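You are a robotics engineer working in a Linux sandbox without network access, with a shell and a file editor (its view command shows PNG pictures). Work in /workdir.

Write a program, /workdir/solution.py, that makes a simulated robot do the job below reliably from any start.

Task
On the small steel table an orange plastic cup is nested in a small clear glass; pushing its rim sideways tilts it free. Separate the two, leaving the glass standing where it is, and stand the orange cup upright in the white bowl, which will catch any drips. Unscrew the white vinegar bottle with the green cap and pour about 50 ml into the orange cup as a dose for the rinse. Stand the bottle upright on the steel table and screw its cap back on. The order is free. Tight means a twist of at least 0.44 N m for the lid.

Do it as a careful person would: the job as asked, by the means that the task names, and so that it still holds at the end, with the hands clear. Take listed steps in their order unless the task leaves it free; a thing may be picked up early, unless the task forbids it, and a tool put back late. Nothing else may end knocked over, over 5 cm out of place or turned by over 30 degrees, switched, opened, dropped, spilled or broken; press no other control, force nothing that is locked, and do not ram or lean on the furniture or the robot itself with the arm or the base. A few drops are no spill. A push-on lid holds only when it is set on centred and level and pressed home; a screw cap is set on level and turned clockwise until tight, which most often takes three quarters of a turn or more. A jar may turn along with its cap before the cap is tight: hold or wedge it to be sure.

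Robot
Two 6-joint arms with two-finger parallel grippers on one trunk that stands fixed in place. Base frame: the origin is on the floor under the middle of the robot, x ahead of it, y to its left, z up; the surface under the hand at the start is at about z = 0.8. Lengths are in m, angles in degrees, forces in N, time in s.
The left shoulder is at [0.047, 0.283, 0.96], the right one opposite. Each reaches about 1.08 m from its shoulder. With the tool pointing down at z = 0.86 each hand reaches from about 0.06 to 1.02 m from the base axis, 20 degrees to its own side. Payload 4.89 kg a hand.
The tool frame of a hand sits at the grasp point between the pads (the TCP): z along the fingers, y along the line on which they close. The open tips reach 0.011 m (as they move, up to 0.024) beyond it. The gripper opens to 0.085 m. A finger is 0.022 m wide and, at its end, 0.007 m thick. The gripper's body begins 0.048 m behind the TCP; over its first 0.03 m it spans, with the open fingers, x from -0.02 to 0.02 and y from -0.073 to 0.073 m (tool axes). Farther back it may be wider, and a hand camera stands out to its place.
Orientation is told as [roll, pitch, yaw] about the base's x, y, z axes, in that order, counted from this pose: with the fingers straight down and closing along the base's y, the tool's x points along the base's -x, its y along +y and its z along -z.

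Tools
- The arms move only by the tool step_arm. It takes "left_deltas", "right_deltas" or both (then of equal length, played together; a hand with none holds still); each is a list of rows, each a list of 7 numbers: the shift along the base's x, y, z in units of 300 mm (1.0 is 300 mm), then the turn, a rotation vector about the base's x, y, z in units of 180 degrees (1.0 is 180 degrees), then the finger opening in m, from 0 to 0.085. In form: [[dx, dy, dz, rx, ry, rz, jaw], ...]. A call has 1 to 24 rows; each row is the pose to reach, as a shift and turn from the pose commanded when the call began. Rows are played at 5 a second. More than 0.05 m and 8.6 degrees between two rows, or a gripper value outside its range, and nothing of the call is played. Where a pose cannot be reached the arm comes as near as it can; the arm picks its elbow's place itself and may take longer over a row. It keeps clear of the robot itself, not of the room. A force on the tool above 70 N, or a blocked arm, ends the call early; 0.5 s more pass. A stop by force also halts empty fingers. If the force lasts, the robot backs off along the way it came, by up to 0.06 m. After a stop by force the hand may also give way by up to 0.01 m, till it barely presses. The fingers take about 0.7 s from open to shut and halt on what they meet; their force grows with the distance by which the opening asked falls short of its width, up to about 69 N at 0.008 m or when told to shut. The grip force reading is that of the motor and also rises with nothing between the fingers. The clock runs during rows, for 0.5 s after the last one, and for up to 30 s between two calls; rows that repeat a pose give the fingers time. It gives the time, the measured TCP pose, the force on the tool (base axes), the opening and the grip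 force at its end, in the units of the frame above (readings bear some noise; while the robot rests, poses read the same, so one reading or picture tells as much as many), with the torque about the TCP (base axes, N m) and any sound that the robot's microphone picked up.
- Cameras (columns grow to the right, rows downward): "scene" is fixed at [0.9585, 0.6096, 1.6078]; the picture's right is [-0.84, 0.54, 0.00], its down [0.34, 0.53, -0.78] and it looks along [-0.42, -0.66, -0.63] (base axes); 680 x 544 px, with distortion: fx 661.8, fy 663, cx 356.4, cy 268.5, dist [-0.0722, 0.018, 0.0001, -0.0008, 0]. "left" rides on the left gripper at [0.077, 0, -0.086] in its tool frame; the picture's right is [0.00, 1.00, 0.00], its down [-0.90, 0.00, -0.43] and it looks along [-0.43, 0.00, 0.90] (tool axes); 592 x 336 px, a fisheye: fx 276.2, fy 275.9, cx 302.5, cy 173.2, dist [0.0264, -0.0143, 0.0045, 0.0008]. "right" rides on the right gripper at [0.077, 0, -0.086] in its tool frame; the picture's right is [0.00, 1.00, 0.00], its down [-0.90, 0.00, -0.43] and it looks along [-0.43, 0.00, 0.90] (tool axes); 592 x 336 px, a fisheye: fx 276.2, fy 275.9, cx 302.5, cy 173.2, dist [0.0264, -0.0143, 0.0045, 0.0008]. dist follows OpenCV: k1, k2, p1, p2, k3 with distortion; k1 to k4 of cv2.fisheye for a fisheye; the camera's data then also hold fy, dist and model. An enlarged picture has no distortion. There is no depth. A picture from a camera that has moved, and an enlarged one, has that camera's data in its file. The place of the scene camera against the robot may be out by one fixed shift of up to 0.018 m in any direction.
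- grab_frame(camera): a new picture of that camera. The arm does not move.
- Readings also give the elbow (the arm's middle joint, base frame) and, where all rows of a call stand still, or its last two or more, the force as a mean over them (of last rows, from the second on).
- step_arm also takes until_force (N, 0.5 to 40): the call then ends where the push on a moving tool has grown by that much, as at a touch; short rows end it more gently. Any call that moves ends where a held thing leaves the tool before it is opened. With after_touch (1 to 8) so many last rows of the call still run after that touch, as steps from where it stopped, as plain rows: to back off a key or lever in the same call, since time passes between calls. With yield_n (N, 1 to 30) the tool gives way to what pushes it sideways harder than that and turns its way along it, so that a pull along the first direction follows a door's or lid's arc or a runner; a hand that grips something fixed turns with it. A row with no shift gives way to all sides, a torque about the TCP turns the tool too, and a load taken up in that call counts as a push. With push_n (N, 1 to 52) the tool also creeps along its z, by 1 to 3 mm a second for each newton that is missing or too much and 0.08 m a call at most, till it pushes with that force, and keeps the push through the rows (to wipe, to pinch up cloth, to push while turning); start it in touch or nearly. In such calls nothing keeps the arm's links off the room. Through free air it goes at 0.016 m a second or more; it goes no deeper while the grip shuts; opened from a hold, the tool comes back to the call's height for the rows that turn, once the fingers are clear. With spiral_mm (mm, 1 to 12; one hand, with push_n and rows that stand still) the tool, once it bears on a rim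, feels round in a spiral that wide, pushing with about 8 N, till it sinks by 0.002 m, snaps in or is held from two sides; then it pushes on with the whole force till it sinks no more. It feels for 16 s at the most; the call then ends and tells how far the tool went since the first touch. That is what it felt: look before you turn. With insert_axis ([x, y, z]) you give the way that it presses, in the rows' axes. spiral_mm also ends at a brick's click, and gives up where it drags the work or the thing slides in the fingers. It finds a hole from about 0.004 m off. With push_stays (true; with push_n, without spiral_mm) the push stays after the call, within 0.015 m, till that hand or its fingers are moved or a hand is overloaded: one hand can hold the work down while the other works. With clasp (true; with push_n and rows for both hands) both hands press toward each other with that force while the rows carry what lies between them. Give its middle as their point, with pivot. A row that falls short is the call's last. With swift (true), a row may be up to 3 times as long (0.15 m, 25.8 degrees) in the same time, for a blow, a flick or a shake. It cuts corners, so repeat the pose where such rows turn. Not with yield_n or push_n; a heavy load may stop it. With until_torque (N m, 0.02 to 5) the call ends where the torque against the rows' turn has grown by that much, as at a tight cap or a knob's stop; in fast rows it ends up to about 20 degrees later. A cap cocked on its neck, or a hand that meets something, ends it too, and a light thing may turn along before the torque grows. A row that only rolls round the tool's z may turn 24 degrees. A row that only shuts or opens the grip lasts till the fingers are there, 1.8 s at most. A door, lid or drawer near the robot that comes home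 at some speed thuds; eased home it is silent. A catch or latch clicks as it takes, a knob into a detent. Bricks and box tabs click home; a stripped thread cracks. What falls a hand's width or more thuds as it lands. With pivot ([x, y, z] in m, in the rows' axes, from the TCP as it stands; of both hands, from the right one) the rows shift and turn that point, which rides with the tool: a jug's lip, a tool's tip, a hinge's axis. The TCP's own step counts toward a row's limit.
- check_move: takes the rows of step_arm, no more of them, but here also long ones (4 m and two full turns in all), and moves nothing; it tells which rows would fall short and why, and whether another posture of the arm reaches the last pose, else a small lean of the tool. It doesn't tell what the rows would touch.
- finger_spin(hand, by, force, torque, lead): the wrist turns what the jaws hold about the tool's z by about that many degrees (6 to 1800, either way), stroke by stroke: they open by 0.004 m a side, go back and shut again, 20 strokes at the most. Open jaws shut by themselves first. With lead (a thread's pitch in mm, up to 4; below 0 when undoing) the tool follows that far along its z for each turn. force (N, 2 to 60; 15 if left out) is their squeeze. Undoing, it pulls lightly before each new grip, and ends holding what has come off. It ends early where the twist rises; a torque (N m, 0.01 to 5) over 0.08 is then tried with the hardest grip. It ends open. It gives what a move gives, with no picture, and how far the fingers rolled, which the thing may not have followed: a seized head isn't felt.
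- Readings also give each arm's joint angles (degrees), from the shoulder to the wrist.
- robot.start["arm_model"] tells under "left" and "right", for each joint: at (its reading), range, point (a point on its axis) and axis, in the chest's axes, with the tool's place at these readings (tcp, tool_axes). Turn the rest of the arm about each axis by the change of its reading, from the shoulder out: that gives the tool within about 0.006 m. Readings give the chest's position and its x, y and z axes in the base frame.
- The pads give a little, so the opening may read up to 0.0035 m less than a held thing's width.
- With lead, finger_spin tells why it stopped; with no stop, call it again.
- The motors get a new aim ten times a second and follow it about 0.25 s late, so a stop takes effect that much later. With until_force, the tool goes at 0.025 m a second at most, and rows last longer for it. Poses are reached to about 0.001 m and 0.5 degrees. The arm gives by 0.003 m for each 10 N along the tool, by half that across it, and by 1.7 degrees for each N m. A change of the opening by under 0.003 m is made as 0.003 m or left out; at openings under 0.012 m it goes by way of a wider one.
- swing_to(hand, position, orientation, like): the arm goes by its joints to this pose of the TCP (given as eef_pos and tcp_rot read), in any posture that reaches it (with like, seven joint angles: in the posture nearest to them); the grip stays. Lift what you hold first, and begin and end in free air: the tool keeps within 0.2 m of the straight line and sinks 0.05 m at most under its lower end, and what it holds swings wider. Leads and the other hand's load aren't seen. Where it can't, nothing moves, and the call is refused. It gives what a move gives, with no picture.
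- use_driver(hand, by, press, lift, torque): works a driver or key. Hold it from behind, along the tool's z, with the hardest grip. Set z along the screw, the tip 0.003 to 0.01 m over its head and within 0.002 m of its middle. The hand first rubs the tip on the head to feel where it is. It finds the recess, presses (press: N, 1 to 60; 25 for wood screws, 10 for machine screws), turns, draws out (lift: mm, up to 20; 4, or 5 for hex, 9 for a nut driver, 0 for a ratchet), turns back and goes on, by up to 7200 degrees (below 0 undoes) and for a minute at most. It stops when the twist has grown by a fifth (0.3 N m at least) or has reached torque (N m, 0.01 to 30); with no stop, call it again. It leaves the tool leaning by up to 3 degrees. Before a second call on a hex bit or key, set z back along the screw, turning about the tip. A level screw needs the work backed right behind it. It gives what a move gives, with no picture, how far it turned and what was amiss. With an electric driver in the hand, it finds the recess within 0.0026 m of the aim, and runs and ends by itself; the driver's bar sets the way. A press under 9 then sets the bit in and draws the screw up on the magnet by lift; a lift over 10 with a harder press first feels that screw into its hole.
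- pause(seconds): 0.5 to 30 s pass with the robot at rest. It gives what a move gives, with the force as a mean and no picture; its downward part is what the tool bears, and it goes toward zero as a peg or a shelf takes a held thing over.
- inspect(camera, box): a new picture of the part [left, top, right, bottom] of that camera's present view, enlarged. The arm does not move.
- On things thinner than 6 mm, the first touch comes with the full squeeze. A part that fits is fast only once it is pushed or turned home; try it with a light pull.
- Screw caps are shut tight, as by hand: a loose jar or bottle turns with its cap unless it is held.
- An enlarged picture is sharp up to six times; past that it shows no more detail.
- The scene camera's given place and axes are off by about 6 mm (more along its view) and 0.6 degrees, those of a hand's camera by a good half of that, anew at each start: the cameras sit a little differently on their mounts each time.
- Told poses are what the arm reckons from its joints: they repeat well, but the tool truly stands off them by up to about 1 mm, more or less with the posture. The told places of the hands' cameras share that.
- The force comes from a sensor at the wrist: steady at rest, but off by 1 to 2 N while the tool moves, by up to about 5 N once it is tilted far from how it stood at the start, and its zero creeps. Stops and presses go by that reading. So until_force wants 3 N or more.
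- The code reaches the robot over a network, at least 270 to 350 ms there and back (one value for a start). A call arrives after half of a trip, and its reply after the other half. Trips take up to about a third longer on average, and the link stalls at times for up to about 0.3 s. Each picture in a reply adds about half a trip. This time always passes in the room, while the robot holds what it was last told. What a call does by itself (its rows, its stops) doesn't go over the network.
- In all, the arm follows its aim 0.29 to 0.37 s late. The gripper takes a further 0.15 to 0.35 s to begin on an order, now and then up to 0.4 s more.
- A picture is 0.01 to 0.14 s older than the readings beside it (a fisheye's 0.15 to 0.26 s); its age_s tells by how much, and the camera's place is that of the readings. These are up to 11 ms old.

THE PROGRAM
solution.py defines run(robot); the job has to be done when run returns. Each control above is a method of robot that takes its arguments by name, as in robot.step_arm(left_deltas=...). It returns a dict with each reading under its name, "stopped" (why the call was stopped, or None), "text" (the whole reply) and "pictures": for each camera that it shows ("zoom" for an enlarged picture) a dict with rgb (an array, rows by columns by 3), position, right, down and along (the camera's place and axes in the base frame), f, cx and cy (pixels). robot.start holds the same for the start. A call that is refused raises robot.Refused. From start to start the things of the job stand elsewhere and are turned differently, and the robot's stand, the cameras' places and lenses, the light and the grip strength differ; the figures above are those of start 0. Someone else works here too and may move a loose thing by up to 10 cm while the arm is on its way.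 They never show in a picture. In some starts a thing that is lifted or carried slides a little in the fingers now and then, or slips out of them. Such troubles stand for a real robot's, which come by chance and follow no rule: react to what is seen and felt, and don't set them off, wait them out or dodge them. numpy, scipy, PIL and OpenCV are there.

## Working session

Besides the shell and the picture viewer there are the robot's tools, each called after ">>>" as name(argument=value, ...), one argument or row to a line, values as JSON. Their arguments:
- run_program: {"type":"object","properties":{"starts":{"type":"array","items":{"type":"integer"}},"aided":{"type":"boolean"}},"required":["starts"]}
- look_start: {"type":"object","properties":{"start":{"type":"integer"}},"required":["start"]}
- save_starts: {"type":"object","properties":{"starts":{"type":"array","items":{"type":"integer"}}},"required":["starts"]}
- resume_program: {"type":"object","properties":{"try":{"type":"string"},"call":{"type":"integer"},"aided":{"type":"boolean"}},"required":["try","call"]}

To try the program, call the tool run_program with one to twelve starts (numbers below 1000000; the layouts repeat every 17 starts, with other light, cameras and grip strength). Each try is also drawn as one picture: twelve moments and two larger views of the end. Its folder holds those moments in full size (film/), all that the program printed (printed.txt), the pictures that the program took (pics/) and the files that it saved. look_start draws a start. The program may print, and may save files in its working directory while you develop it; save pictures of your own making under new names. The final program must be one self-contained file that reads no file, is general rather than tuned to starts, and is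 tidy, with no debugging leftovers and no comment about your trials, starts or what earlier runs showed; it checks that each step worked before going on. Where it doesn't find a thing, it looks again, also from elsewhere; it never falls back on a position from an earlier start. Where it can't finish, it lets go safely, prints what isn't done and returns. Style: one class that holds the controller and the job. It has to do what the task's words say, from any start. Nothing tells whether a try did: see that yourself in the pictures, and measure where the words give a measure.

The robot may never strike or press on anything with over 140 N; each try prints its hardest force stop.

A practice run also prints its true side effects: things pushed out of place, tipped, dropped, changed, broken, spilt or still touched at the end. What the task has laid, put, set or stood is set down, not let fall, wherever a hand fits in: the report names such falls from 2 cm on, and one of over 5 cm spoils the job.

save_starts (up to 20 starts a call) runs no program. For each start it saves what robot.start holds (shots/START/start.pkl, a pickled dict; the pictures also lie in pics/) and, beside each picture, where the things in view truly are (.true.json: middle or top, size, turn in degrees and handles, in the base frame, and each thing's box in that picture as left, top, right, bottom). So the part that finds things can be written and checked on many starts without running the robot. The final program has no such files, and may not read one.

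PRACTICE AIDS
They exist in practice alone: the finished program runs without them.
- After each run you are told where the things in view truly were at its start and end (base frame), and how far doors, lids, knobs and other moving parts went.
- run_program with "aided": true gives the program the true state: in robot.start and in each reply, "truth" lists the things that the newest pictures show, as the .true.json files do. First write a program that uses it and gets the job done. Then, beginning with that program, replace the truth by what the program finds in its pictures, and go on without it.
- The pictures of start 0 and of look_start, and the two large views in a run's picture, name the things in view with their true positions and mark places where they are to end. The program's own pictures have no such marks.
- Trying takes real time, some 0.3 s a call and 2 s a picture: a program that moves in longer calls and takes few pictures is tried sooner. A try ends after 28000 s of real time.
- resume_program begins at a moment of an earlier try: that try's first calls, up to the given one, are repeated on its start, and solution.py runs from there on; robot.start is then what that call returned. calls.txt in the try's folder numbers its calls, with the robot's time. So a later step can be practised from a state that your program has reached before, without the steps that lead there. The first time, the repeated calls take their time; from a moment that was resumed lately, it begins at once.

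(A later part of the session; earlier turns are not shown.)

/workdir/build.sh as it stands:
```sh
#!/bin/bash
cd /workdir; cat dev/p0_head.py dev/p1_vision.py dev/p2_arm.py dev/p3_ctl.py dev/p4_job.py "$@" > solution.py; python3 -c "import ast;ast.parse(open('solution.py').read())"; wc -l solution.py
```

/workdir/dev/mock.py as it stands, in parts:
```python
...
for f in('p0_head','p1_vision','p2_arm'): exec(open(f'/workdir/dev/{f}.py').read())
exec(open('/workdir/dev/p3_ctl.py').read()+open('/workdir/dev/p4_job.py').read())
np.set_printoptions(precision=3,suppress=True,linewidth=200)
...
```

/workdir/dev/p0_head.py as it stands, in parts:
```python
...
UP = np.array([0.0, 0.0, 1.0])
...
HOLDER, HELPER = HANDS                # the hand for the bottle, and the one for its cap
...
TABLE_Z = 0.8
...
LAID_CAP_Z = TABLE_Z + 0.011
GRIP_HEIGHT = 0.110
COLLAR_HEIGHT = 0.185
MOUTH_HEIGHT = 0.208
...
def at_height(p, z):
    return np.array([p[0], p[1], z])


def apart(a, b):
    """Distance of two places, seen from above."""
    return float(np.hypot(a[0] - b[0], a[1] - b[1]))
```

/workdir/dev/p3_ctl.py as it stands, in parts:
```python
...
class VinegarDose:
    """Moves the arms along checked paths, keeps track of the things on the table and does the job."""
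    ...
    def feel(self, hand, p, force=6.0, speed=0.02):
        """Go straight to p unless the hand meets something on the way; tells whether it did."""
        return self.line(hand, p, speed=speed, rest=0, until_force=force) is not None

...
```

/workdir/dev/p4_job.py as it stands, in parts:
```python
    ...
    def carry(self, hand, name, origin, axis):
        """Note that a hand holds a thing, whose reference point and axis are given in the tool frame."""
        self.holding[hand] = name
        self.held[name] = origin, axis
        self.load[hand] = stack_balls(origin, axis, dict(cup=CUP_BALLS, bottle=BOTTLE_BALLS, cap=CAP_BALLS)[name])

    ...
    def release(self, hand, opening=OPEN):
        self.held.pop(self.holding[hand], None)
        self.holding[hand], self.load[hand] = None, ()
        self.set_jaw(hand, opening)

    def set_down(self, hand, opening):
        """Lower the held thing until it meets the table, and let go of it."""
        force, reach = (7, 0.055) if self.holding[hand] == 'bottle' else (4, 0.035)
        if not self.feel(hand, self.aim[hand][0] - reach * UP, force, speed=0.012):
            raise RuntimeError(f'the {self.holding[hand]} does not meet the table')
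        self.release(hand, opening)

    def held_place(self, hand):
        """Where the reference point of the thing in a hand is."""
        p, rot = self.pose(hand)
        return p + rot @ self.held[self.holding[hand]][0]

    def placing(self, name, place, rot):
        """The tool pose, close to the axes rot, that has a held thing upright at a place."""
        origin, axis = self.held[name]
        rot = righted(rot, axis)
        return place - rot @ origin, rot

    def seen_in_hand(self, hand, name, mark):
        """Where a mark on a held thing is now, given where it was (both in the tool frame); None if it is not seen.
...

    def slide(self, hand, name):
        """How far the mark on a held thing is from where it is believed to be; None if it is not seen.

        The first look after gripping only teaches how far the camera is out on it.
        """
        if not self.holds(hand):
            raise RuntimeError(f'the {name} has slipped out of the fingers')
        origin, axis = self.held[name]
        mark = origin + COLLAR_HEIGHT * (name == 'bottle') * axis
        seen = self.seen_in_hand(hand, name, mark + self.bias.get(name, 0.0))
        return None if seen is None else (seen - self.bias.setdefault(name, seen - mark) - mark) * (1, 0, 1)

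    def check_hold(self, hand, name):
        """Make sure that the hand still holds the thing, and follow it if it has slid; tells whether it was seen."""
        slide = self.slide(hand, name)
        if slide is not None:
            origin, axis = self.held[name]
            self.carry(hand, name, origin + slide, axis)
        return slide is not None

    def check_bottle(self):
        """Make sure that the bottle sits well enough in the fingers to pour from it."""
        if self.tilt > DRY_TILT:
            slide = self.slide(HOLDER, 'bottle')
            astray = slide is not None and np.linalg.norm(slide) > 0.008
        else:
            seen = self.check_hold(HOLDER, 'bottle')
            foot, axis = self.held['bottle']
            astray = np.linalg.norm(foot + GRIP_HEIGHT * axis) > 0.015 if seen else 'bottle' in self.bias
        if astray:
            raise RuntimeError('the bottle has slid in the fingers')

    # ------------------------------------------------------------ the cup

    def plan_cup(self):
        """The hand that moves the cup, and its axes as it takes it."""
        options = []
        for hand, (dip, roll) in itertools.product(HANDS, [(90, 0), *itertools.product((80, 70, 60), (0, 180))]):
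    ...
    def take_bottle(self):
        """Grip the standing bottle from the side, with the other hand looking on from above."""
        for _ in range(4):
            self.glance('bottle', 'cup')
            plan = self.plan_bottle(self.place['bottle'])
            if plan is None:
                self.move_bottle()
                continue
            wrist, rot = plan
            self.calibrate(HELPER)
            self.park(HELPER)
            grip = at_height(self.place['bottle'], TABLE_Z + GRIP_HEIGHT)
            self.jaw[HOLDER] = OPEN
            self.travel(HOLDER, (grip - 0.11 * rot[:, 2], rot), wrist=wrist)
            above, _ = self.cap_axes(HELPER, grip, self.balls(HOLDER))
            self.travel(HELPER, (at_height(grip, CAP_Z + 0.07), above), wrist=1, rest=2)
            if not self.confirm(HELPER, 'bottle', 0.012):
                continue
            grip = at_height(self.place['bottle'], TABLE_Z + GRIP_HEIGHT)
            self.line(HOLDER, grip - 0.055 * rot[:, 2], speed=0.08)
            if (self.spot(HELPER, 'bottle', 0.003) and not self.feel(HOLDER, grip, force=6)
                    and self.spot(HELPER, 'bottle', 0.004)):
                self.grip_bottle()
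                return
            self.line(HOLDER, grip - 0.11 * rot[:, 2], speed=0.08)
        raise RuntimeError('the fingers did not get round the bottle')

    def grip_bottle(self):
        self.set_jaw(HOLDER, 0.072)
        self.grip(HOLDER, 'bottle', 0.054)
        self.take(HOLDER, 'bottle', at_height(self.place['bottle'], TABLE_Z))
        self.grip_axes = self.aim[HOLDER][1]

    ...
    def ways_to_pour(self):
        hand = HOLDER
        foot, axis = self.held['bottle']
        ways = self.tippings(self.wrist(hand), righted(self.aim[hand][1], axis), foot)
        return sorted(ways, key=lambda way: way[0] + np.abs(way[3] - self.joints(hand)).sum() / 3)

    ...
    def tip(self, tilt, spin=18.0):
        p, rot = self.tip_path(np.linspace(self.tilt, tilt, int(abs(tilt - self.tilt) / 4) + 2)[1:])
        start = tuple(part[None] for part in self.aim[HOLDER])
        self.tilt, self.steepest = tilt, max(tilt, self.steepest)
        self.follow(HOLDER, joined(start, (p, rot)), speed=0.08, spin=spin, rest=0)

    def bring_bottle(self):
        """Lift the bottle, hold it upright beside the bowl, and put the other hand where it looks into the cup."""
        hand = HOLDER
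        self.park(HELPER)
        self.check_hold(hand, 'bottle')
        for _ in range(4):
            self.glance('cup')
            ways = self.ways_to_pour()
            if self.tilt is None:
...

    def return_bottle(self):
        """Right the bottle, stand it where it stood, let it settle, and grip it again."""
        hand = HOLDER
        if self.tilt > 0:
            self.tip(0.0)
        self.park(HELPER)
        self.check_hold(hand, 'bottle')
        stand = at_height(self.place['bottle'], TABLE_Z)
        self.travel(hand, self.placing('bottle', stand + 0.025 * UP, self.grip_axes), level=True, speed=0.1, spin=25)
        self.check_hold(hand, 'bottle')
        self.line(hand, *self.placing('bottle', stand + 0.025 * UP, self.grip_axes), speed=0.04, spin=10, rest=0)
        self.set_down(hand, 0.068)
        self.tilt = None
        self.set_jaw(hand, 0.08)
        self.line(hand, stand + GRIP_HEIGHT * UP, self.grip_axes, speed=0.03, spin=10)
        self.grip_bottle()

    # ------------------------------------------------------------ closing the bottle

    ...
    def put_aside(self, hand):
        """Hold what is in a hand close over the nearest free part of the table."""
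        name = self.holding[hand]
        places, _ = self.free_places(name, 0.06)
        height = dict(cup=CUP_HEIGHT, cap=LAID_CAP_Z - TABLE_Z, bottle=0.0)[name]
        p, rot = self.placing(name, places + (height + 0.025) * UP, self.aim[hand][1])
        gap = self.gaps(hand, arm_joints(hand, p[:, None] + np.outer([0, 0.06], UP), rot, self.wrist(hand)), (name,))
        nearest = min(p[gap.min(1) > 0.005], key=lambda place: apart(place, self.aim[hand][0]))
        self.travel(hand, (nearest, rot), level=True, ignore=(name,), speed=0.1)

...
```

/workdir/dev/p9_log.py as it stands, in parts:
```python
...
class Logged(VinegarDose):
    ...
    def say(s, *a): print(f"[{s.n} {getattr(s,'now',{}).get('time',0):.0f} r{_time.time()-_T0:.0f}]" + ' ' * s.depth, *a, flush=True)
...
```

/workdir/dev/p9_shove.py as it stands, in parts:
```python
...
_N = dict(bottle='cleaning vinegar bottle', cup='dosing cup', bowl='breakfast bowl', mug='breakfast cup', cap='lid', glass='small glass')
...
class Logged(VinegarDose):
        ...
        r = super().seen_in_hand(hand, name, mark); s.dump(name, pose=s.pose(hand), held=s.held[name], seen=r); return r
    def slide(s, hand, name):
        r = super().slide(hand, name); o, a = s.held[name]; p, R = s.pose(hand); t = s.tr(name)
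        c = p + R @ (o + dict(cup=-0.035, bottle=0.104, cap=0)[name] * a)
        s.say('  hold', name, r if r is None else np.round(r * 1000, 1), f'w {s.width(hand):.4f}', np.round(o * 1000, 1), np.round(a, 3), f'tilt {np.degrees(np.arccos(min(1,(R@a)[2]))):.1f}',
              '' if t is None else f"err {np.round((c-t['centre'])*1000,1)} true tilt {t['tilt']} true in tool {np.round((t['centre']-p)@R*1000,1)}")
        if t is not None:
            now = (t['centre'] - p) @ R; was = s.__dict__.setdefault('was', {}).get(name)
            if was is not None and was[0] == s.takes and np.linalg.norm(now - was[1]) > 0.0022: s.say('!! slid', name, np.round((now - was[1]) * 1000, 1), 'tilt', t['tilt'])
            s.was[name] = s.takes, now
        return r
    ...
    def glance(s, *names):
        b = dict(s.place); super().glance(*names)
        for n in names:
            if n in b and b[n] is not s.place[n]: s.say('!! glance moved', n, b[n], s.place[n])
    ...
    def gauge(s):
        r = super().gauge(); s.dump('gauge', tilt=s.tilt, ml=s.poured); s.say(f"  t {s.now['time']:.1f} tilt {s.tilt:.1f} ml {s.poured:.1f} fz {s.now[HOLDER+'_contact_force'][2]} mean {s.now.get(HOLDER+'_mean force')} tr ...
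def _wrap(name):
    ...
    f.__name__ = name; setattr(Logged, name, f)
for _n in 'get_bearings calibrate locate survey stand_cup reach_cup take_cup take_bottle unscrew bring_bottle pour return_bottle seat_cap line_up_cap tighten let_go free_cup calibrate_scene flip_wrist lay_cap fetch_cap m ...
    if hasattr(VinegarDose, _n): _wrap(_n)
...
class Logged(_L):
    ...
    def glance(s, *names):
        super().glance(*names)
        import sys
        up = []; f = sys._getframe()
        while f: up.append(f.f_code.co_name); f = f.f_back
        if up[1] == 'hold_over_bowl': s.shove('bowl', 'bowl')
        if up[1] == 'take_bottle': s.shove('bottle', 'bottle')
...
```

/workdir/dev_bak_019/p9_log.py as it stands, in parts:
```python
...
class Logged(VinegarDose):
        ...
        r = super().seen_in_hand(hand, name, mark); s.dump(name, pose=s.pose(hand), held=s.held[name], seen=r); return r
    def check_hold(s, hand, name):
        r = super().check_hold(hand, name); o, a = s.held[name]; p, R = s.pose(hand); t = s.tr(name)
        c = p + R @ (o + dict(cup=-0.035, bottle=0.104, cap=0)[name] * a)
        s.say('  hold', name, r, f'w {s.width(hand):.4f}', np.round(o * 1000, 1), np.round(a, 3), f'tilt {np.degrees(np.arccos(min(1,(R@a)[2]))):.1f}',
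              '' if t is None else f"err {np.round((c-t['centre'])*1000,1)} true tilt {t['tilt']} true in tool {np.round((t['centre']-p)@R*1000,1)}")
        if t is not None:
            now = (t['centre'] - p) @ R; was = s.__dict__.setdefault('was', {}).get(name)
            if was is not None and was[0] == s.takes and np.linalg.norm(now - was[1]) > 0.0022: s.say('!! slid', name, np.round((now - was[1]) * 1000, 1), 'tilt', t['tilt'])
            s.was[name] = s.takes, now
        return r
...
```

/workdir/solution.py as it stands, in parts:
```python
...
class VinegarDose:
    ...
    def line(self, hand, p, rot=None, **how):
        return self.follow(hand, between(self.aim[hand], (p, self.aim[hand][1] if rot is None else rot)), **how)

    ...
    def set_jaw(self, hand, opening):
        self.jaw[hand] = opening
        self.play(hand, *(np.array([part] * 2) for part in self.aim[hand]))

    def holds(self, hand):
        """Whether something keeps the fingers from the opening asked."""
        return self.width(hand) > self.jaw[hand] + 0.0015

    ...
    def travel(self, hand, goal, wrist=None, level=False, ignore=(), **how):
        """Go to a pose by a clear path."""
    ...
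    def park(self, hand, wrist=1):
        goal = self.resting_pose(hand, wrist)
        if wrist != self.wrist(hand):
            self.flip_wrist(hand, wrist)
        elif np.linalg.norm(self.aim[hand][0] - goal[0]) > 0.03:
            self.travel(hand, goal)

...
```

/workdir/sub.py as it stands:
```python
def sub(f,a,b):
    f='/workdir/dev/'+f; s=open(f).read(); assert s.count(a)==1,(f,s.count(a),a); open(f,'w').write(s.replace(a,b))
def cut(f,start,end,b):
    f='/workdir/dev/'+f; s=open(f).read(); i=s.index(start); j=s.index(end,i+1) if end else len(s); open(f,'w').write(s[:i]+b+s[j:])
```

View /workdir/m.png

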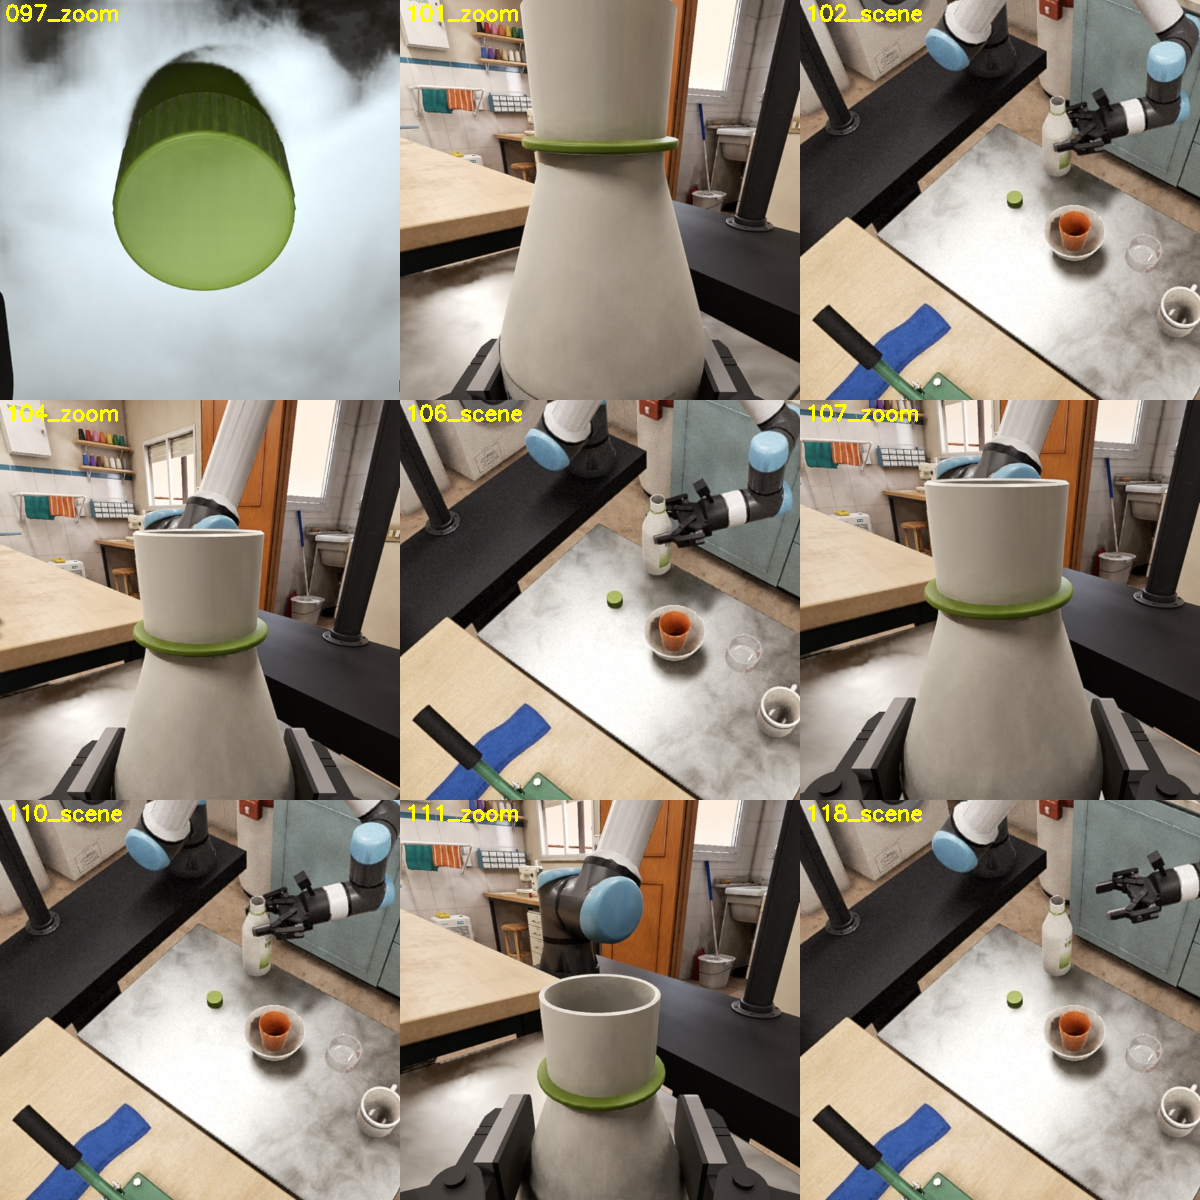

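```bash
cd /workdir && cp solution.py solution_026.py && python3 - <<'E'
from sub import *
f='p4_job.py'
cut(f,"    def slide(self, hand, name):","    # ------------------------------------------------------------ the cup",'''    def check_hold(self, hand, name):
        """Make sure that the hand still holds the thing, and follow it if it is seen to have slid.

        The first look after gripping only teaches how far the camera is out on it.
        """
        if not self.holds(hand):
            raise RuntimeError(f'the {name} has slipped out of the fingers')
        origin, axis = self.held[name]
        mark = origin + COLLAR_HEIGHT * (name == 'bottle') * axis
        seen = self.seen_in_hand(hand, name, mark + self.bias.get(name, 0.0))
        if seen is not None:
            slide = seen - self.bias.setdefault(name, seen - mark) - mark
            self.carry(hand, name, origin + slide * (1, 0, 1), axis)

    def bottle_has_slid(self):
        """Whether the bottle is seen to have slid too far in the fingers to go on with it."""
        self.check_hold(HOLDER, 'bottle')
        foot, axis = self.held['bottle']
        return np.linalg.norm(foot + GRIP_HEIGHT * axis) > 0.015

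    def check_bottle(self):
        if self.bottle_has_slid():
            raise RuntimeError('the bottle has slid in the fingers')

''')
sub(f,'''    def bring_bottle(self):''','''    def lift_bottle(self):
        self.check_bottle()
        self.tilt = 0.0
        self.line(HOLDER, self.aim[HOLDER][0] + CARRY_HEIGHT * UP, speed=0.04)
        self.check_bottle()

    def bring_bottle(self):''')
sub(f,"""        self.park(HELPER)
        self.check_hold(hand, 'bottle')
        for _ in range(4):
            self.glance('cup')
            ways = self.ways_to_pour()
            if self.tilt is None:
                self.tilt = 0.0
                self.line(hand, self.aim[hand][0] + 0.025 * UP, speed=0.04)
                self.check_bottle()
            for _, towards, upright, _ in ways[:25]:
""","""        self.park(HELPER)
        for _ in range(4):
            self.glance('cup')
            ways = self.ways_to_pour()
            if self.tilt is None:
                self.lift_bottle()
            for _, towards, upright, _ in ways[:25]:
""")
cut(f,"    def return_bottle(self):","    # ------------------------------------------------------------ closing the bottle",'''    def grip_anew(self, rot):
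        """Set the bottle down, let it settle between the open fingers, and grip it again with the tool axes rot."""
        place = at_height(self.held_place(HOLDER), self.place['bottle'][2])
        self.set_down(HOLDER, 0.068)
        self.place['bottle'], self.tilt = place, None
        self.set_jaw(HOLDER, 0.08)
        self.line(HOLDER, at_height(place, TABLE_Z + GRIP_HEIGHT), rot, speed=0.03, spin=10)
        self.grip_bottle()

    def return_bottle(self):
        """Right the bottle and stand it where it stood. One that has slid is first gripped anew where it is."""
        if self.tilt > 0:
            self.tip(0.0)
        self.park(HELPER)
        home, axes = self.place['bottle'], self.grip_axes
        if self.bottle_has_slid() and self.held_place(HOLDER)[2] < TABLE_Z + CARRY_HEIGHT:
            self.grip_anew(self.aim[HOLDER][1])
            if apart(self.place['bottle'], home) < 0.02:
                return
            self.place['bottle'], self.grip_axes = home, axes
            self.lift_bottle()
        self.travel(HOLDER, self.placing('bottle', at_height(home, TABLE_Z + CARRY_HEIGHT), axes),
                    level=True, speed=0.1, spin=25, rest=2)
        self.grip_anew(axes)

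''')
sub('p0_head.py',"GRIP_HEIGHT = 0.110\n","CARRY_HEIGHT = 0.025                                               # of the bottle's foot over the table\nGRIP_HEIGHT = 0.110\n")
# logger
for g in ('p9_log.py','p9_shove.py'):
    sub(g,"""    def slide(s, hand, name):
        r = super().slide(hand, name); o, a""","""    def check_hold(s, hand, name):
        b = s.held[name][0]; super().check_hold(hand, name); r = s.held[name][0] - b; o, a""")
    sub(g,"""true tilt {s.truth[_N['bottle']]['tilt']}")""","""true tilt {s.truth.get(_N['bottle'], {}).get('tilt')}")""")
    sub(g,"fetch_cap move_bottle","fetch_cap move_bottle grip_anew lift_bottle")
E
./build.sh; awk 'length>120' solution.py; grep -n "def set_down" -A8 solution.py; grep -n "0\.025 \* UP\|0\.025) \* UP" solution.py; (OMP_NUM_THREADS=1 python3 dev/mock.py 0 1 2 3 4 5 6 7 8 > /tmp/m1.txt 2>&1 &  OMP_NUM_THREADS=1 python3 dev/mock.py 9 10 11 12 13 14 15 16 > /tmp/m2.txt 2>&1; wait); cat /tmp/m1.txt /tmp/m2.txt | grep -v "^The orange" | cut -c1-75
```

```text
1823 solution.py
1083:    def set_down(self, hand, opening):
1084-        """Lower the held thing until it meets the table, and let go of it."""
1085-        force, reach = (7, 0.055) if self.holding[hand] == 'bottle' else (4, 0.035)
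1086-        if not self.feel(hand, self.aim[hand][0] - reach * UP, force, speed=0.012):
1087-            raise RuntimeError(f'the {self.holding[hand]} does not meet the table')
1088-        self.release(hand, opening)
1089-
1090-    def held_place(self, hand):
1091-        """Where the reference point of the thing in a hand is."""
1194:        self.line(hand, p + 0.025 * UP, rot, speed=0.03, spin=6, rest=0)
1738:        p, rot = self.placing(name, places + (height + 0.025) * UP, self.aim[hand][1])
0 None  B [0.593 0.033] W [0.426 0.132] C [0.74 0.16] ok | cup:l lean 0 w-1
1 None  B [0.316 0.163] W [0.582 0.14 ] C [0.74  0.211] ok | cup:l lean 0 w
2 None  B [ 0.362 -0.109] W [ 0.592 -0.169] C [0.74  0.002] ok | cup:l lean
3 None  B [0.438 0.035] W [0.569 0.072] C [ 0.79 -0.08] ok | cup:r lean 0 w
4 None  B [0.4  0.13] W [ 0.453 -0.075] C [0.656 0.07 ] ok | cup:l lean 0 n
5 None  B [ 0.373 -0.097] W [0.727 0.081] C [ 0.79  -0.105] ok | cup:r lean
6 None  B [0.477 0.018] W [0.433 0.203] C [0.739 0.07 ] ok | cup:l lean 0 w
7 None  B [ 0.496 -0.111] W [0.669 0.105] C [ 0.74  -0.045] ok | cup:r lean
8 None  B [ 0.435 -0.047] W [ 0.579 -0.105] C [ 0.754 -0.03 ] ok | cup:l le
9 None  B [ 0.533 -0.152] W [0.422 0.065] C [ 0.761 -0.03 ] ok | cup:l lean
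10 None  B [0.473 0.13 ] W [0.624 0.015] C [0.79  0.151] ok | cup:l lean 0 
11 None  B [0.583 0.119] W [0.414 0.079] C [ 0.78 -0.03] ok | cup:r lean 0 
12 None  B [0.49  0.187] W [0.487 0.04 ] C [0.79  0.064] ok | cup:l lean 0 
13 None  B [0.557 0.101] W [ 0.459 -0.031] C [ 0.79  -0.065] ok | cup:r lea
14 None  B [0.448 0.207] W [0.601 0.055] C [0.74  0.104] ok | cup:l lean 0 
15 None  B [0.485 0.24 ] W [ 0.586 -0.022] C [0.79 0.19] ok | cup:l lean 0 
16 None  B [0.373 0.116] W [ 0.458 -0.025] C [0.676 0.02 ] ok | cup:l lean 
```

```bash
cd /workdir && python3 - <<'E'
from sub import *
f='p4_job.py'
cut(f,"        force, reach = (7, 0.055)","        self.release(hand, opening)\n\n    def held_place",'''        name = self.holding[hand]
        force, resting = (7, TABLE_Z) if name == 'bottle' else (4, LAID_CAP_Z)
        reach = self.held_place(hand)[2] - resting + 0.025
        if not self.feel(hand, self.aim[hand][0] - reach * UP, force, speed=0.012):
            raise RuntimeError(f'the {name} does not meet the table')
''')
E
cat > dev/p9_slide.py <<'E'


# ---- dev: emulate one large slide of the bottle away from its stand (set it on the table, grip it 24 mm higher)
def _slid(s):
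    if not getattr(s, 'faked', 0) and s.tilt == 0 and apart(s.held_place(HOLDER), s.place['bottle']) > 0.03 and not s.__dict__.get('real'):
        s.faked = 1; p = s.aim[HOLDER][0]; s.say('!! emulated slide')
        s.feel(HOLDER, p - 0.05 * UP, 7, speed=0.012); s.set_jaw(HOLDER, 0.072)
        s.line(HOLDER, s.aim[HOLDER][0] + 0.024 * UP, speed=0.03); s.set_jaw(HOLDER, 0.054)
    r = VinegarDose.bottle_has_slid(s)
    if r and not getattr(s, 'faked', 0): s.real = 1
    return r
Logged.bottle_has_slid = _slid
E
./build.sh dev/p9_log.py dev/p9_slide.py
```

```text
1931 solution.py
```

>>> run_program(
  starts=[201,207,209,210],
  aided=true,
)

```text
start 201: the program ran to its end; ended at 441 s after 239 calls; force stops 0; side effects: none; picture: runs/027_start201/film.png
truly, at the start (base frame, m): dosing cup middle [0.74, 0.104, 0.843], turned 90.0 degrees; breakfast bowl middle [0.601, 0.055, 0.827], turned 54.0 degrees; cleaning vinegar bottle middle [0.448, 0.207, 0.904], turned 111.0 degrees; ware table top [0.6, 0.03, 0.8], turned 90.0 degrees; stud press lever middle [0.599, -0.38, 1.089], turned to -0.0 degrees (shut 0.0, open 19.0); lid middle [0.448, 0.207, 1.0], turned 111.0 degrees; press ram middle [0.64, -0.38, 0.991], slid to -0.0 (shut 0.0, open 0.042); apron strap middle [0.498, -0.375, 0.862], its own corners [[0.536, -0.509, 0.861], [0.544, -0.249, 0.861], [0.473, -0.243, 0.861], [0.464, -0.501, 0.862]], 100% lying open
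truly, at the end (base frame, m): dosing cup middle [0.6, 0.056, 0.839], turned 90.0 degrees; breakfast bowl middle [0.601, 0.055, 0.827], turned 54.0 degrees; cleaning vinegar bottle middle [0.447, 0.206, 0.904], turned 124.0 degrees; ware table top [0.6, 0.03, 0.8], turned 90.0 degrees; lid middle [0.447, 0.206, 1.001], turned 144.0 degrees; stud press lever middle [0.599, -0.38, 1.089], turned to -0.0 degrees (shut 0.0, open 19.0); press ram middle [0.64, -0.38, 0.991], slid to -0.0 (shut 0.0, open 0.042); apron strap middle [0.498, -0.375, 0.862], its own corners [[0.536, -0.509, 0.861], [0.544, -0.249, 0.861], [0.473, -0.243, 0.861], [0.464, -0.501, 0.862]], 100% lying open
truly, parts that move: stud press lever turns from 0 (shut) to 19 (open) degrees: -0 at the start, -0 to -0 on the way, -0 at the end; press ram slides from 0 (shut) to 42 (open) mm: -0 at the start, -0 to -0 on the way, -0 at the end
 pose is now the measured one'} [0.4452, 0.2055, 1.0157] 0.0357 [0.446, 0.207, 1.004] | rolled None
[229 390 r1553] tighten
[232 422 r1657]    stop: the twist at the wrist rose to the torque asked for | heard: None
[232 422 r1657]     finger_spin {'time': 422.3, 'fingers rolled': 264.0, 'strokes': 4} [0.4468, 0.2067, 1.0134] 0.0519 [0.446, 0.206, 1.001] | rolled 264.0
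[234 425 r1669]    see bottle right 0.02 [0.446  0.2069 1.    ] sc 0.99 dz -0.7 err [0.  0.9]
[234 425 r1669] let_go right
[235 430 r1686] let_go left
The orange cup holds about 51 ml.
                                                                                                                                                                                                                                                                                                                                                                                                                                                                                                                                                                                                                                                                                                                                                                                                                                                                                                                                                                                                                                                                                                                                                                                                                                                                                                                                                                                                                                                                                                                                                                                                                                                                                                                                                                                                                                                                                                                                                                            |
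END [] poured 50.8 t 441 calls 239 cpu 12

start 207: the program ran to its end; ended at 436 s after 245 calls; force stops 0; side effects: none; picture: runs/027_start207/film.png
truly, at the start (base frame, m): dosing cup middle [0.79, -0.08, 0.843], turned 90.0 degrees; breakfast bowl middle [0.569, 0.072, 0.827], turned 179.0 degrees; cleaning vinegar bottle middle [0.438, 0.035, 0.904], turned -138.0 degrees; ware table top [0.65, -0.02, 0.8], turned 90.0 degrees; lid middle [0.438, 0.035, 1.0], turned -138.0 degrees; stud press lever middle [0.649, -0.43, 1.089], turned to -0.0 degrees (shut 0.0, open 19.0); press ram middle [0.69, -0.43, 0.991], slid to -0.0 (shut 0.0, open 0.042); apron strap middle [0.548, -0.425, 0.862], its own corners [[0.586, -0.559, 0.861], [0.594, -0.299, 0.861], [0.523, -0.293, 0.861], [0.514, -0.551, 0.862]], 100% lying open; small glass middle [0.79, -0.08, 0.825], turned 90.0 degrees; lid middle [0.94, -0.32, 1.11], turned -100.0 degrees
truly, at the end (base frame, m): dosing cup middle [0.568, 0.075, 0.839], turned 109.0 degrees; breakfast bowl middle [0.569, 0.072, 0.827], turned 179.0 degrees; cleaning vinegar bottle middle [0.439, 0.036, 0.904], turned -144.0 degrees; ware table top [0.65, -0.02, 0.8], turned 90.0 degrees; stud press lever middle [0.649, -0.43, 1.089], turned to -0.0 degrees (shut 0.0, open 19.0); lid middle [0.439, 0.036, 1.001], turned -114.0 degrees
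truly, parts that move: stud press lever turns from 0 (shut) to 19 (open) degrees: -0 at the start, -0 to -0 on the way, -0 at the end; press ram slides from 0 (shut) to 42 (open) mm: -0 at the start, -0 to -0 on the way, -0 at the end
ow 18 (right hand): the force on the tool changed by as much as was asked; the commanded | heard: None
[234 383 r1629] tighten
[237 415 r1726]    stop: the twist at the wrist rose to the torque asked for | heard: None
[237 415 r1726]     finger_spin {'time': 414.6, 'fingers rolled': 249.0, 'strokes': 4} [0.4415, 0.0358, 1.0132] 0.052 [0.44, 0.035, 1.001] | rolled 249.0
[239 417 r1736]    see bottle right 0.02 [0.4399 0.0364 1.    ] sc 0.99 dz 0.6 err [0.9 0.4]
[239 417 r1736] let_go right
[240 421 r1746] let_go left
The orange cup holds about 51 ml.
                                                                                                                                                                                                                                                                                                                                                                                                                                                                                                                                                                                                                                                                                                                                                                                                                                                                                                                                                                                                                                                                                                                                                                                                                                                                                                                                                                                                                                                                                                                                                                                                                                                                        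                                                                                                                                                                                                                                                                                                    |
END [] poured 50.8 t 436 calls 245 cpu 13

start 209: the program ran to its end; ended at 437 s after 249 calls; force stops 0; side effects: none; picture: runs/027_start209/film.png
truly, at the start (base frame, m): dosing cup middle [0.79, -0.105, 0.843], turned 90.0 degrees; breakfast bowl middle [0.727, 0.081, 0.827], turned 95.0 degrees; cleaning vinegar bottle middle [0.373, -0.097, 0.904], turned 19.0 degrees; ware table top [0.65, -0.02, 0.8], turned 90.0 degrees; stud press lever middle [0.649, -0.43, 1.089], turned to -0.0 degrees (shut 0.0, open 19.0); lid middle [0.373, -0.097, 1.0], turned 19.0 degrees; press ram middle [0.69, -0.43, 0.991], slid to -0.0 (shut 0.0, open 0.042); apron strap middle [0.548, -0.425, 0.862], its own corners [[0.586, -0.559, 0.861], [0.594, -0.299, 0.861], [0.523, -0.293, 0.861], [0.514, -0.551, 0.862]], 100% lying open; lid middle [0.94, -0.32, 1.11], turned -100.0 degrees; small glass middle [0.79, -0.105, 0.825], turned 90.0 degrees; softener bottle middle [0.94, -0.32, 0.989], turned -100.0 degrees
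truly, at the end (base frame, m): dosing cup middle [0.729, 0.076, 0.839], turned 101.0 degrees; breakfast bowl middle [0.727, 0.081, 0.827], turned 95.0 degrees; cleaning vinegar bottle middle [0.371, -0.098, 0.904], turned 23.0 degrees; ware table top [0.65, -0.02, 0.8], turned 90.0 degrees; lid middle [0.371, -0.098, 1.0], turned 51.0 degrees; stud press lever middle [0.649, -0.43, 1.089], turned to -0.0 degrees (shut 0.0, open 19.0)
truly, parts that move: stud press lever turns from 0 (shut) to 19 (open) degrees: -0 at the start, -0 to -0 on the way, -0 at the end; press ram slides from 0 (shut) to 42 (open) mm: -0 at the start, -0 to -0 on the way, -0 at the end
s now the measured one'} [0.3714, -0.0991, 1.0154] 0.0356 [0.372, -0.099, 1.004] | rolled None
[239 388 r1623] tighten
[242 420 r1715]    stop: the twist at the wrist rose to the torque asked for | heard: None
[242 420 r1715]     finger_spin {'time': 419.7, 'fingers rolled': 267.0, 'strokes': 4} [0.3722, -0.0987, 1.013] 0.052 [0.372, -0.098, 1.001] | rolled 267.0
[244 422 r1726]    see bottle right 0.02 [ 0.3719 -0.099   1.    ] sc 0.98 dz -1.8 err [-0.1 -1. ]
[244 422 r1726] let_go right
[245 426 r1735] let_go left
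The orange cup holds about 56 ml.
                                                                                                                                                                                                                                                                                                                                                                                                                                                                                                                                                                                                                                                                                                                                                                                                                                                                                                                                                                                                                                                                                                                                                                                                                                                                                                                                                                                                                                                                                                                                                                                                                                                                                                                                                                                                                                                                                                                                                                            |
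END [] poured 55.8 t 437 calls 249 cpu 12

start 210: the program ran to its end; ended at 226 s after 108 calls; force stops 0; side effects: open vinegar tipped; spilled 49 ml or g; something was spilt; picture: runs/027_start210/film.png
truly, at the start (base frame, m): dosing cup middle [0.739, 0.07, 0.843], turned 90.0 degrees; breakfast bowl middle [0.433, 0.203, 0.827], turned 15.0 degrees; cleaning vinegar bottle middle [0.477, 0.018, 0.904], turned -10.0 degrees; ware table top [0.65, 0.08, 0.8], turned 90.0 degrees; lid middle [0.477, 0.018, 1.0], turned -10.0 degrees; stud press lever middle [0.649, -0.33, 1.089], turned to -0.0 degrees (shut 0.0, open 19.0); press ram middle [0.69, -0.33, 0.991], slid to -0.0 (shut 0.0, open 0.042); apron strap middle [0.548, -0.325, 0.862], its own corners [[0.586, -0.459, 0.861], [0.594, -0.199, 0.861], [0.523, -0.193, 0.861], [0.514, -0.451, 0.862]], 100% lying open
truly, at the end (base frame, m): dosing cup middle [0.432, 0.203, 0.839], turned 105.0 degrees; breakfast bowl middle [0.433, 0.203, 0.827], turned 15.0 degrees; cleaning vinegar bottle middle [0.358, 0.455, 0.033], turned 39.0 degrees; ware table top [0.65, 0.08, 0.8], turned 90.0 degrees; stud press lever middle [0.649, -0.33, 1.089], turned to -0.0 degrees (shut 0.0, open 19.0); press ram middle [0.69, -0.33, 0.991], slid to -0.0 (shut 0.0, open 0.042); apron strap middle [0.548, -0.325, 0.862], its own corners [[0.586, -0.459, 0.861], [0.594, -0.199, 0.861], [0.523, -0.193, 0.861], [0.514, -0.451, 0.862]], 100% lying open
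truly, parts that move: stud press lever turns from 0 (shut) to 19 (open) degrees: -0 at the start, -0 to -0 on the way, -0 at the end; press ram slides from 0 (shut) to 42 (open) mm: -0 at the start, -0 to -0 on the way, -0 at the end
t work on it')
take bottle: the open bottle stands where the hands cannot work on it
[104 216 r859] !! recover
[106 220 r884]   see cup scene None [0.43  0.202 0.874] sc 0.82 dz 0.0 err [-2. -1.]
[107 220 r889] !! after {'bottle': ([0.358, 0.455, 0.033], 90, 107), 'cup': ([0.432, 0.203, 0.839], 0, 107), 'cap': ([0.666, -0.025, 0.811], 0, 107)}
[107 220 r889] let_go right
[107 220 r889] let_go left
The orange cup holds about 0 ml.
Not done: pour the dose
Not done: stand the bottle up and screw its cap tight
                                                                                                                                                                                                                                                                                                                                                                                                                                                                                                                                                                                                                                                                                                                                                                                                                                                                                                                                                                                                                                                                                                                                                                                                                                                                                                                                                                                                                                                                                                                                                                                                                                                                                                                    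                                                                                                                                                                                                                                                        |
END ['stand the bottle up and screw its cap tight'] poured 0.0 t 225 calls 108 cpu 11
```

```bash
cd /workdir; grep -n -A200 'lay_cap' runs/027_start210/printed.txt | cut -c1-230 | head -50; for s in 201 207 209; do echo == $s; grep -A22 -m1 'lift_bottle' runs/027_start$s/printed.txt | cut -c1-200; done
```

```text
53:[60 140 r370] lay_cap
54-[61 140 r374]    see cup scene None none
55-[64 150 r414]    hold cap [-1.1  0.   0.8] w 0.0353 [-1.2  0.  12.8] [ 0.003 -0.002 -1.   ] tilt 0.1 err [ 0.2  0.6 -1.1] true tilt 0 true in tool [-0.6  0.2 11.7]
56-[66 155 r432]    stop: stopped in row 9 (right hand): the force on the tool changed by as much as was asked; the commanded  | heard: None
57-[69 159 r450]    see cap right 0.02 [ 0.6658 -0.0236  0.811 ] sc 0.90 dz -2.2 err [-0.2  1.4]
58-[69 159 r450] pour
59-[69 159 r450]  bring_bottle
60-[72 166 r479]     see cup scene None none
61-[72 166 r479]   lift_bottle
62-[73 166 r486]      hold bottle [0. 0. 0.] w 0.0632 [-109.6    1.     9.7] [ 0.996  0.001 -0.089] tilt 0.0 err [-0.9  0.3 -0. ] true tilt 0 true in tool [-6.   0.3 -0.1]
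63-[75 170 r499]      hold bottle [0. 0. 0.] w 0.0632 [-109.6    1.     9.7] [ 0.996  0.001 -0.089] tilt 0.0 err [-0.7  1.2 -0.3] true tilt 0 true in tool [-5.7 -0.3  0.6]
64-[77 179 r534]   !! emulated slide
65-[78 183 r547]     stop: stopped in row 16 (left hand): the force on the tool changed by as much as was asked; the commanded  | heard: None
66-[80 187 r576]   !! stop: None | heard: thud
67-[81 189 r602]   !! raised RuntimeError('the bottle has slipped out of the fingers')
68-[81 189 r602]  !! raised RuntimeError('the bottle has slipped out of the fingers')
69-pour: the bottle has slipped out of the fingers
70-[81 189 r602] !! recover
71-[86 198 r703]   see cup scene None [0.43  0.202 0.874] sc 0.81 dz 0.0 err [-2. -1.]
72-[87 198 r711] !! after {'bottle': ([0.358, 0.455, 0.033], 90, 87), 'cup': ([0.432, 0.203, 0.839], 0, 87), 'cap': ([0.666, -0.025, 0.811], 0, 87)}
73-[87 198 r711] take_bottle
74-[88 198 r717]    see cup scene None [0.43  0.202 0.874] sc 0.81 dz 0.0 err [-2. -1.]
75-[88 198 r718]  move_bottle
76-[88 198 r718]   !! raised RuntimeError('the open bottle stands where the hands cannot work on it')
77-[88 198 r718]  !! raised RuntimeError('the open bottle stands where the hands cannot work on it')
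78-take bottle: the open bottle stands where the hands cannot work on it
79-[88 198 r718] !! recover
80-[90 203 r743]   see cup scene None [0.43  0.202 0.874] sc 0.82 dz 0.0 err [-2. -1.]
81-[91 203 r750] !! after {'bottle': ([0.358, 0.455, 0.033], 90, 91), 'cup': ([0.432, 0.203, 0.839], 0, 91), 'cap': ([0.666, -0.025, 0.811], 0, 91)}
82-[91 203 r750] take_bottle
83-[92 203 r755]    see cup scene None [0.43  0.202 0.874] sc 0.82 dz 0.0 err [-2. -1.]
84-[92 203 r755]  move_bottle
85-[92 203 r755]   !! raised RuntimeError('the open bottle stands where the hands cannot work on it')
86-[92 203 r755]  !! raised RuntimeError('the open bottle stands where the hands cannot work on it')
87-take bottle: the open bottle stands where the hands cannot work on it
88-[92 203 r755] !! recover
89-[94 207 r776]   see cup scene None [0.43  0.202 0.874] sc 0.81 dz 0.0 err [-2. -1.]
90-[95 207 r782] !! after {'bottle': ([0.358, 0.455, 0.033], 90, 95), 'cup': ([0.432, 0.203, 0.839], 0, 95), 'cap': ([0.666, -0.025, 0.811], 0, 95)}
91-[95 207 r782] take_bottle
92-[96 207 r788]    see cup scene None [0.43  0.202 0.874] sc 0.83 dz 0.0 err [-2. -1.]
93-[96 207 r789]  move_bottle
94-[96 207 r789]   !! raised RuntimeError('the open bottle stands where the hands cannot work on it')
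95-[96 207 r789]  !! raised RuntimeError('the open bottle stands where the hands cannot work on it')
96-take bottle: the open bottle stands where the hands cannot work on it
97-[96 207 r789] !! recover
98-[98 211 r811]   see cup scene None [0.43  0.202 0.874] sc 0.81 dz 0.0 err [-2. -1.]
99-[99 211 r816] !! after {'bottle': ([0.358, 0.455, 0.033], 90, 99), 'cup': ([0.432, 0.203, 0.839], 0, 99), 'cap': ([0.666, -0.025, 0.811], 0, 99)}
100-[99 211 r816] take_bottle
101-[100 211 r822]    see cup scene None [0.43  0.202 0.874] sc 0.81 dz 0.0 err [-2. -1.]
102-[100 211 r822]  move_bottle
== 201
[80 179 r502]   lift_bottle
[81 179 r509]      hold bottle [0. 0. 0.] w 0.0653 [-110.1    0.5    9.9] [ 0.996 -0.001 -0.091] tilt 0.0 err [0.2 0.7 0. ] true tilt 0 true in tool [-6.4  0.   1.2]
[83 183 r520]      hold bottle [-0.5  0.   0. ] w 0.0653 [-110.6    0.5   10. ] [ 0.996 -0.001 -0.091] tilt 0.1 err [ 0.4  0.6 -0.4] true tilt 0 true in tool [-6.5  0.3  1.2]
[84 186 r531]   !! emulated slide
[85 190 r543]     stop: stopped in row 14 (left hand): the force on the tool changed by as much as was asked; the commanded  | heard: None
[89 196 r567]     hold bottle [-22.9   0.    2.1] w 0.0655 [-133.5    0.5   12.1] [ 0.996 -0.001 -0.091] tilt 0.1 err [ 0.1 -0.2  0.8] true tilt 0 true in tool [-30.7   0.5   2.6]
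[89 196 r567]   !! slid bottle [-24.2   0.2   1.4] tilt 0
[89 196 r567]   !! raised RuntimeError('the bottle has slid in the fingers')
[89 196 r567]  !! raised RuntimeError('the bottle has slid in the fingers')
pour: the bottle has slid in the fingers
[89 196 r567] !! recover
[91 199 r578]   see cup scene None [0.599 0.054 0.874] sc 0.79 dz 0.0 err [-1. -2.]
[92 199 r582] !! after {'bottle': ([0.514, 0.142, 0.904], 0, 92), 'cup': ([0.6, 0.056, 0.839], 0, 92), 'cap': ([0.433, 0.065, 0.811], 0, 92)}
[92 199 r582] return_bottle
[93 199 r587]    hold bottle [0. 0. 0.] w 0.0655 [-133.5    0.5   12.1] [ 0.996 -0.001 -0.091] tilt 0.1 err [ 0.1 -0.2  0.8] true tilt 0 true in tool [-30.7   0.5   2.6]
[93 199 r587]  grip_anew
[94 203 r593]     stop: stopped in row 3 (left hand): the force on the tool changed by as much as was asked; the commanded p | heard: None
[99 213 r620]  lift_bottle
[100 213 r624]     hold bottle [0. 0. 0.] w 0.0653 [-109.7    0.4   10. ] [ 0.996 -0.001 -0.092] tilt 0.0 err [-0.1 -0.1  0. ] true tilt 0 true in tool [-6.2  0.3  0.3]
[102 216 r635]     hold bottle [-14.4   0.    1.3] w 0.0653 [-124.2    0.4   11.3] [ 0.996 -0.001 -0.092] tilt 0.0 err [-0.4  0.4  0.9] true tilt 0 true in tool [-21.5  -0.2   2. ]
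[102 216 r635]   !! slid bottle [-15.3  -0.5   1.7] tilt 0
[103 219 r646]  grip_anew
[104 223 r658]     stop: stopped in row 14 (left hand): the force on the tool changed by as much as was asked; the commanded  | heard: None
== 207
[74 170 r488]   lift_bottle
[75 170 r494]      hold bottle [0. 0. 0.] w 0.0648 [-109.3   -1.3   10. ] [ 0.996  0.002 -0.092] tilt 0.1 err [-0.4  1.3  0. ] true tilt 0 true in tool [-5.7  0.2  1. ]
[77 174 r507]      hold bottle [-0.5  0.   0. ] w 0.0648 [-109.8   -1.3   10. ] [ 0.996  0.002 -0.092] tilt 0.0 err [-0.2  1.4 -0.1] true tilt 0 true in tool [-6.1  0.3  0.8]
[78 178 r519]   !! emulated slide
[79 182 r533]     stop: stopped in row 15 (left hand): the force on the tool changed by as much as was asked; the commanded  | heard: None
[83 188 r555]     hold bottle [-23.6   0.    2.2] w 0.0648 [-133.5   -1.3   12.2] [ 0.996  0.002 -0.092] tilt 0.5 err [-0.5  1.2  0.3] true tilt 0 true in tool [-30.1   0.1   3.4]
[83 188 r555]   !! slid bottle [-24.   -0.3   2.5] tilt 0
[83 188 r555]   !! raised RuntimeError('the bottle has slid in the fingers')
[83 188 r555]  !! raised RuntimeError('the bottle has slid in the fingers')
pour: the bottle has slid in the fingers
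[83 188 r555] !! recover
[85 190 r567]   see cup scene None [0.567 0.074 0.874] sc 0.87 dz 0.0 err [-1. -1.]
[86 190 r570] !! after {'bottle': ([0.507, -0.032, 0.904], 0, 86), 'cup': ([0.568, 0.075, 0.839], 0, 86), 'cap': ([0.61, -0.089, 0.811], 0, 86)}
[86 190 r570] return_bottle
[87 190 r574]    hold bottle [0. 0. 0.] w 0.0648 [-133.5   -1.3   12.2] [ 0.996  0.002 -0.092] tilt 0.5 err [-0.5  1.2  0.3] true tilt 0 true in tool [-30.1   0.1   3.4]
[87 190 r574]  grip_anew
[88 194 r580]     stop: stopped in row 4 (left hand): the force on the tool changed by as much as was asked; the commanded p | heard: None
[93 203 r609]  lift_bottle
[94 203 r612]     hold bottle [0. 0. 0.] w 0.0648 [-109.7   -1.1   10.7] [ 0.996  0.008 -0.094] tilt 0.0 err [-2.4  0.8  0. ] true tilt 0 true in tool [-5.9  0.1  3.3]
[96 206 r623]     hold bottle [0. 0. 0.] w 0.0648 [-109.7   -1.1   10.7] [ 0.996  0.008 -0.094] tilt 0.0 err [-1.5  0.6 -0. ] true tilt 0 true in tool [-6.   0.1  2.4]
[97 209 r633]  grip_anew
[98 213 r645]     stop: stopped in row 14 (left hand): the force on the tool changed by as much as was asked; the commanded  | heard: None
[103 222 r669] pour
== 209
[73 165 r462]   lift_bottle
[74 165 r468]      hold bottle [0. 0. 0.] w 0.0648 [-108.8    0.4   10.9] [ 0.996  0.005 -0.089] tilt 0.0 err [-0.3 -0.9 -0. ] true tilt 0 true in tool [-5.2  0.2  1.2]
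[76 169 r479]      hold bottle [-0.7  0.   0.1] w 0.0648 [-109.5    0.4   11. ] [ 0.996  0.005 -0.089] tilt 0.1 err [-0.2 -1.4 -0.7] true tilt 0 true in tool [-5.4 -0.1  0.8]
[78 175 r506]   !! emulated slide
[79 179 r519]     stop: stopped in row 14 (left hand): the force on the tool changed by as much as was asked; the commanded  | heard: None
[83 185 r541]     hold bottle [-23.9   0.    2.1] w 0.0648 [-133.4    0.4   13.1] [ 0.996  0.005 -0.089] tilt 0.1 err [ 1.3 -0.7 -0.8] true tilt 0 true in tool [-29.1   0.5   2.4]
[83 185 r541]   !! slid bottle [-23.8   0.6   1.6] tilt 0
[83 185 r541]   !! raised RuntimeError('the bottle has slid in the fingers')
[83 185 r541]  !! raised RuntimeError('the bottle has slid in the fingers')
pour: the bottle has slid in the fingers
[83 185 r541] !! recover
[85 188 r552]   see cup scene None [0.727 0.076 0.874] sc 0.72 dz 0.0 err [-2.  0.]
[86 188 r555] !! after {'bottle': ([0.667, -0.03, 0.904], 0, 86), 'cup': ([0.729, 0.076, 0.839], 0, 86), 'cap': ([0.51, 0.069, 0.811], 0, 86)}
[86 188 r555] return_bottle
[87 188 r560]    hold bottle [0. 0. 0.] w 0.0648 [-133.4    0.4   13.1] [ 0.996  0.005 -0.089] tilt 0.1 err [ 1.3 -0.7 -0.8] true tilt 0 true in tool [-29.1   0.5   2.4]
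[87 188 r560]  grip_anew
[88 191 r566]     stop: stopped in row 4 (left hand): the force on the tool changed by as much as was asked; the commanded p | heard: None
[93 200 r593]  lift_bottle
[94 200 r597]     hold bottle [0. 0. 0.] w 0.0652 [-109.7   -1.3   10.1] [ 0.996  0.012 -0.093] tilt 0.0 err [0.2 0.  0. ] true tilt 0 true in tool [-6.2  0.1  0.2]
[96 203 r609]     hold bottle [-0.2  0.   0. ] w 0.0652 [-110.    -1.3   10.2] [ 0.996  0.012 -0.093] tilt 0.1 err [ 1.   0.3 -0.6] true tilt 0 true in tool [-5.9  0.5 -0.6]
[98 210 r631]  grip_anew
[99 213 r643]     stop: stopped in row 14 (left hand): the force on the tool changed by as much as was asked; the commanded  | heard: None
[104 222 r667] pour
```

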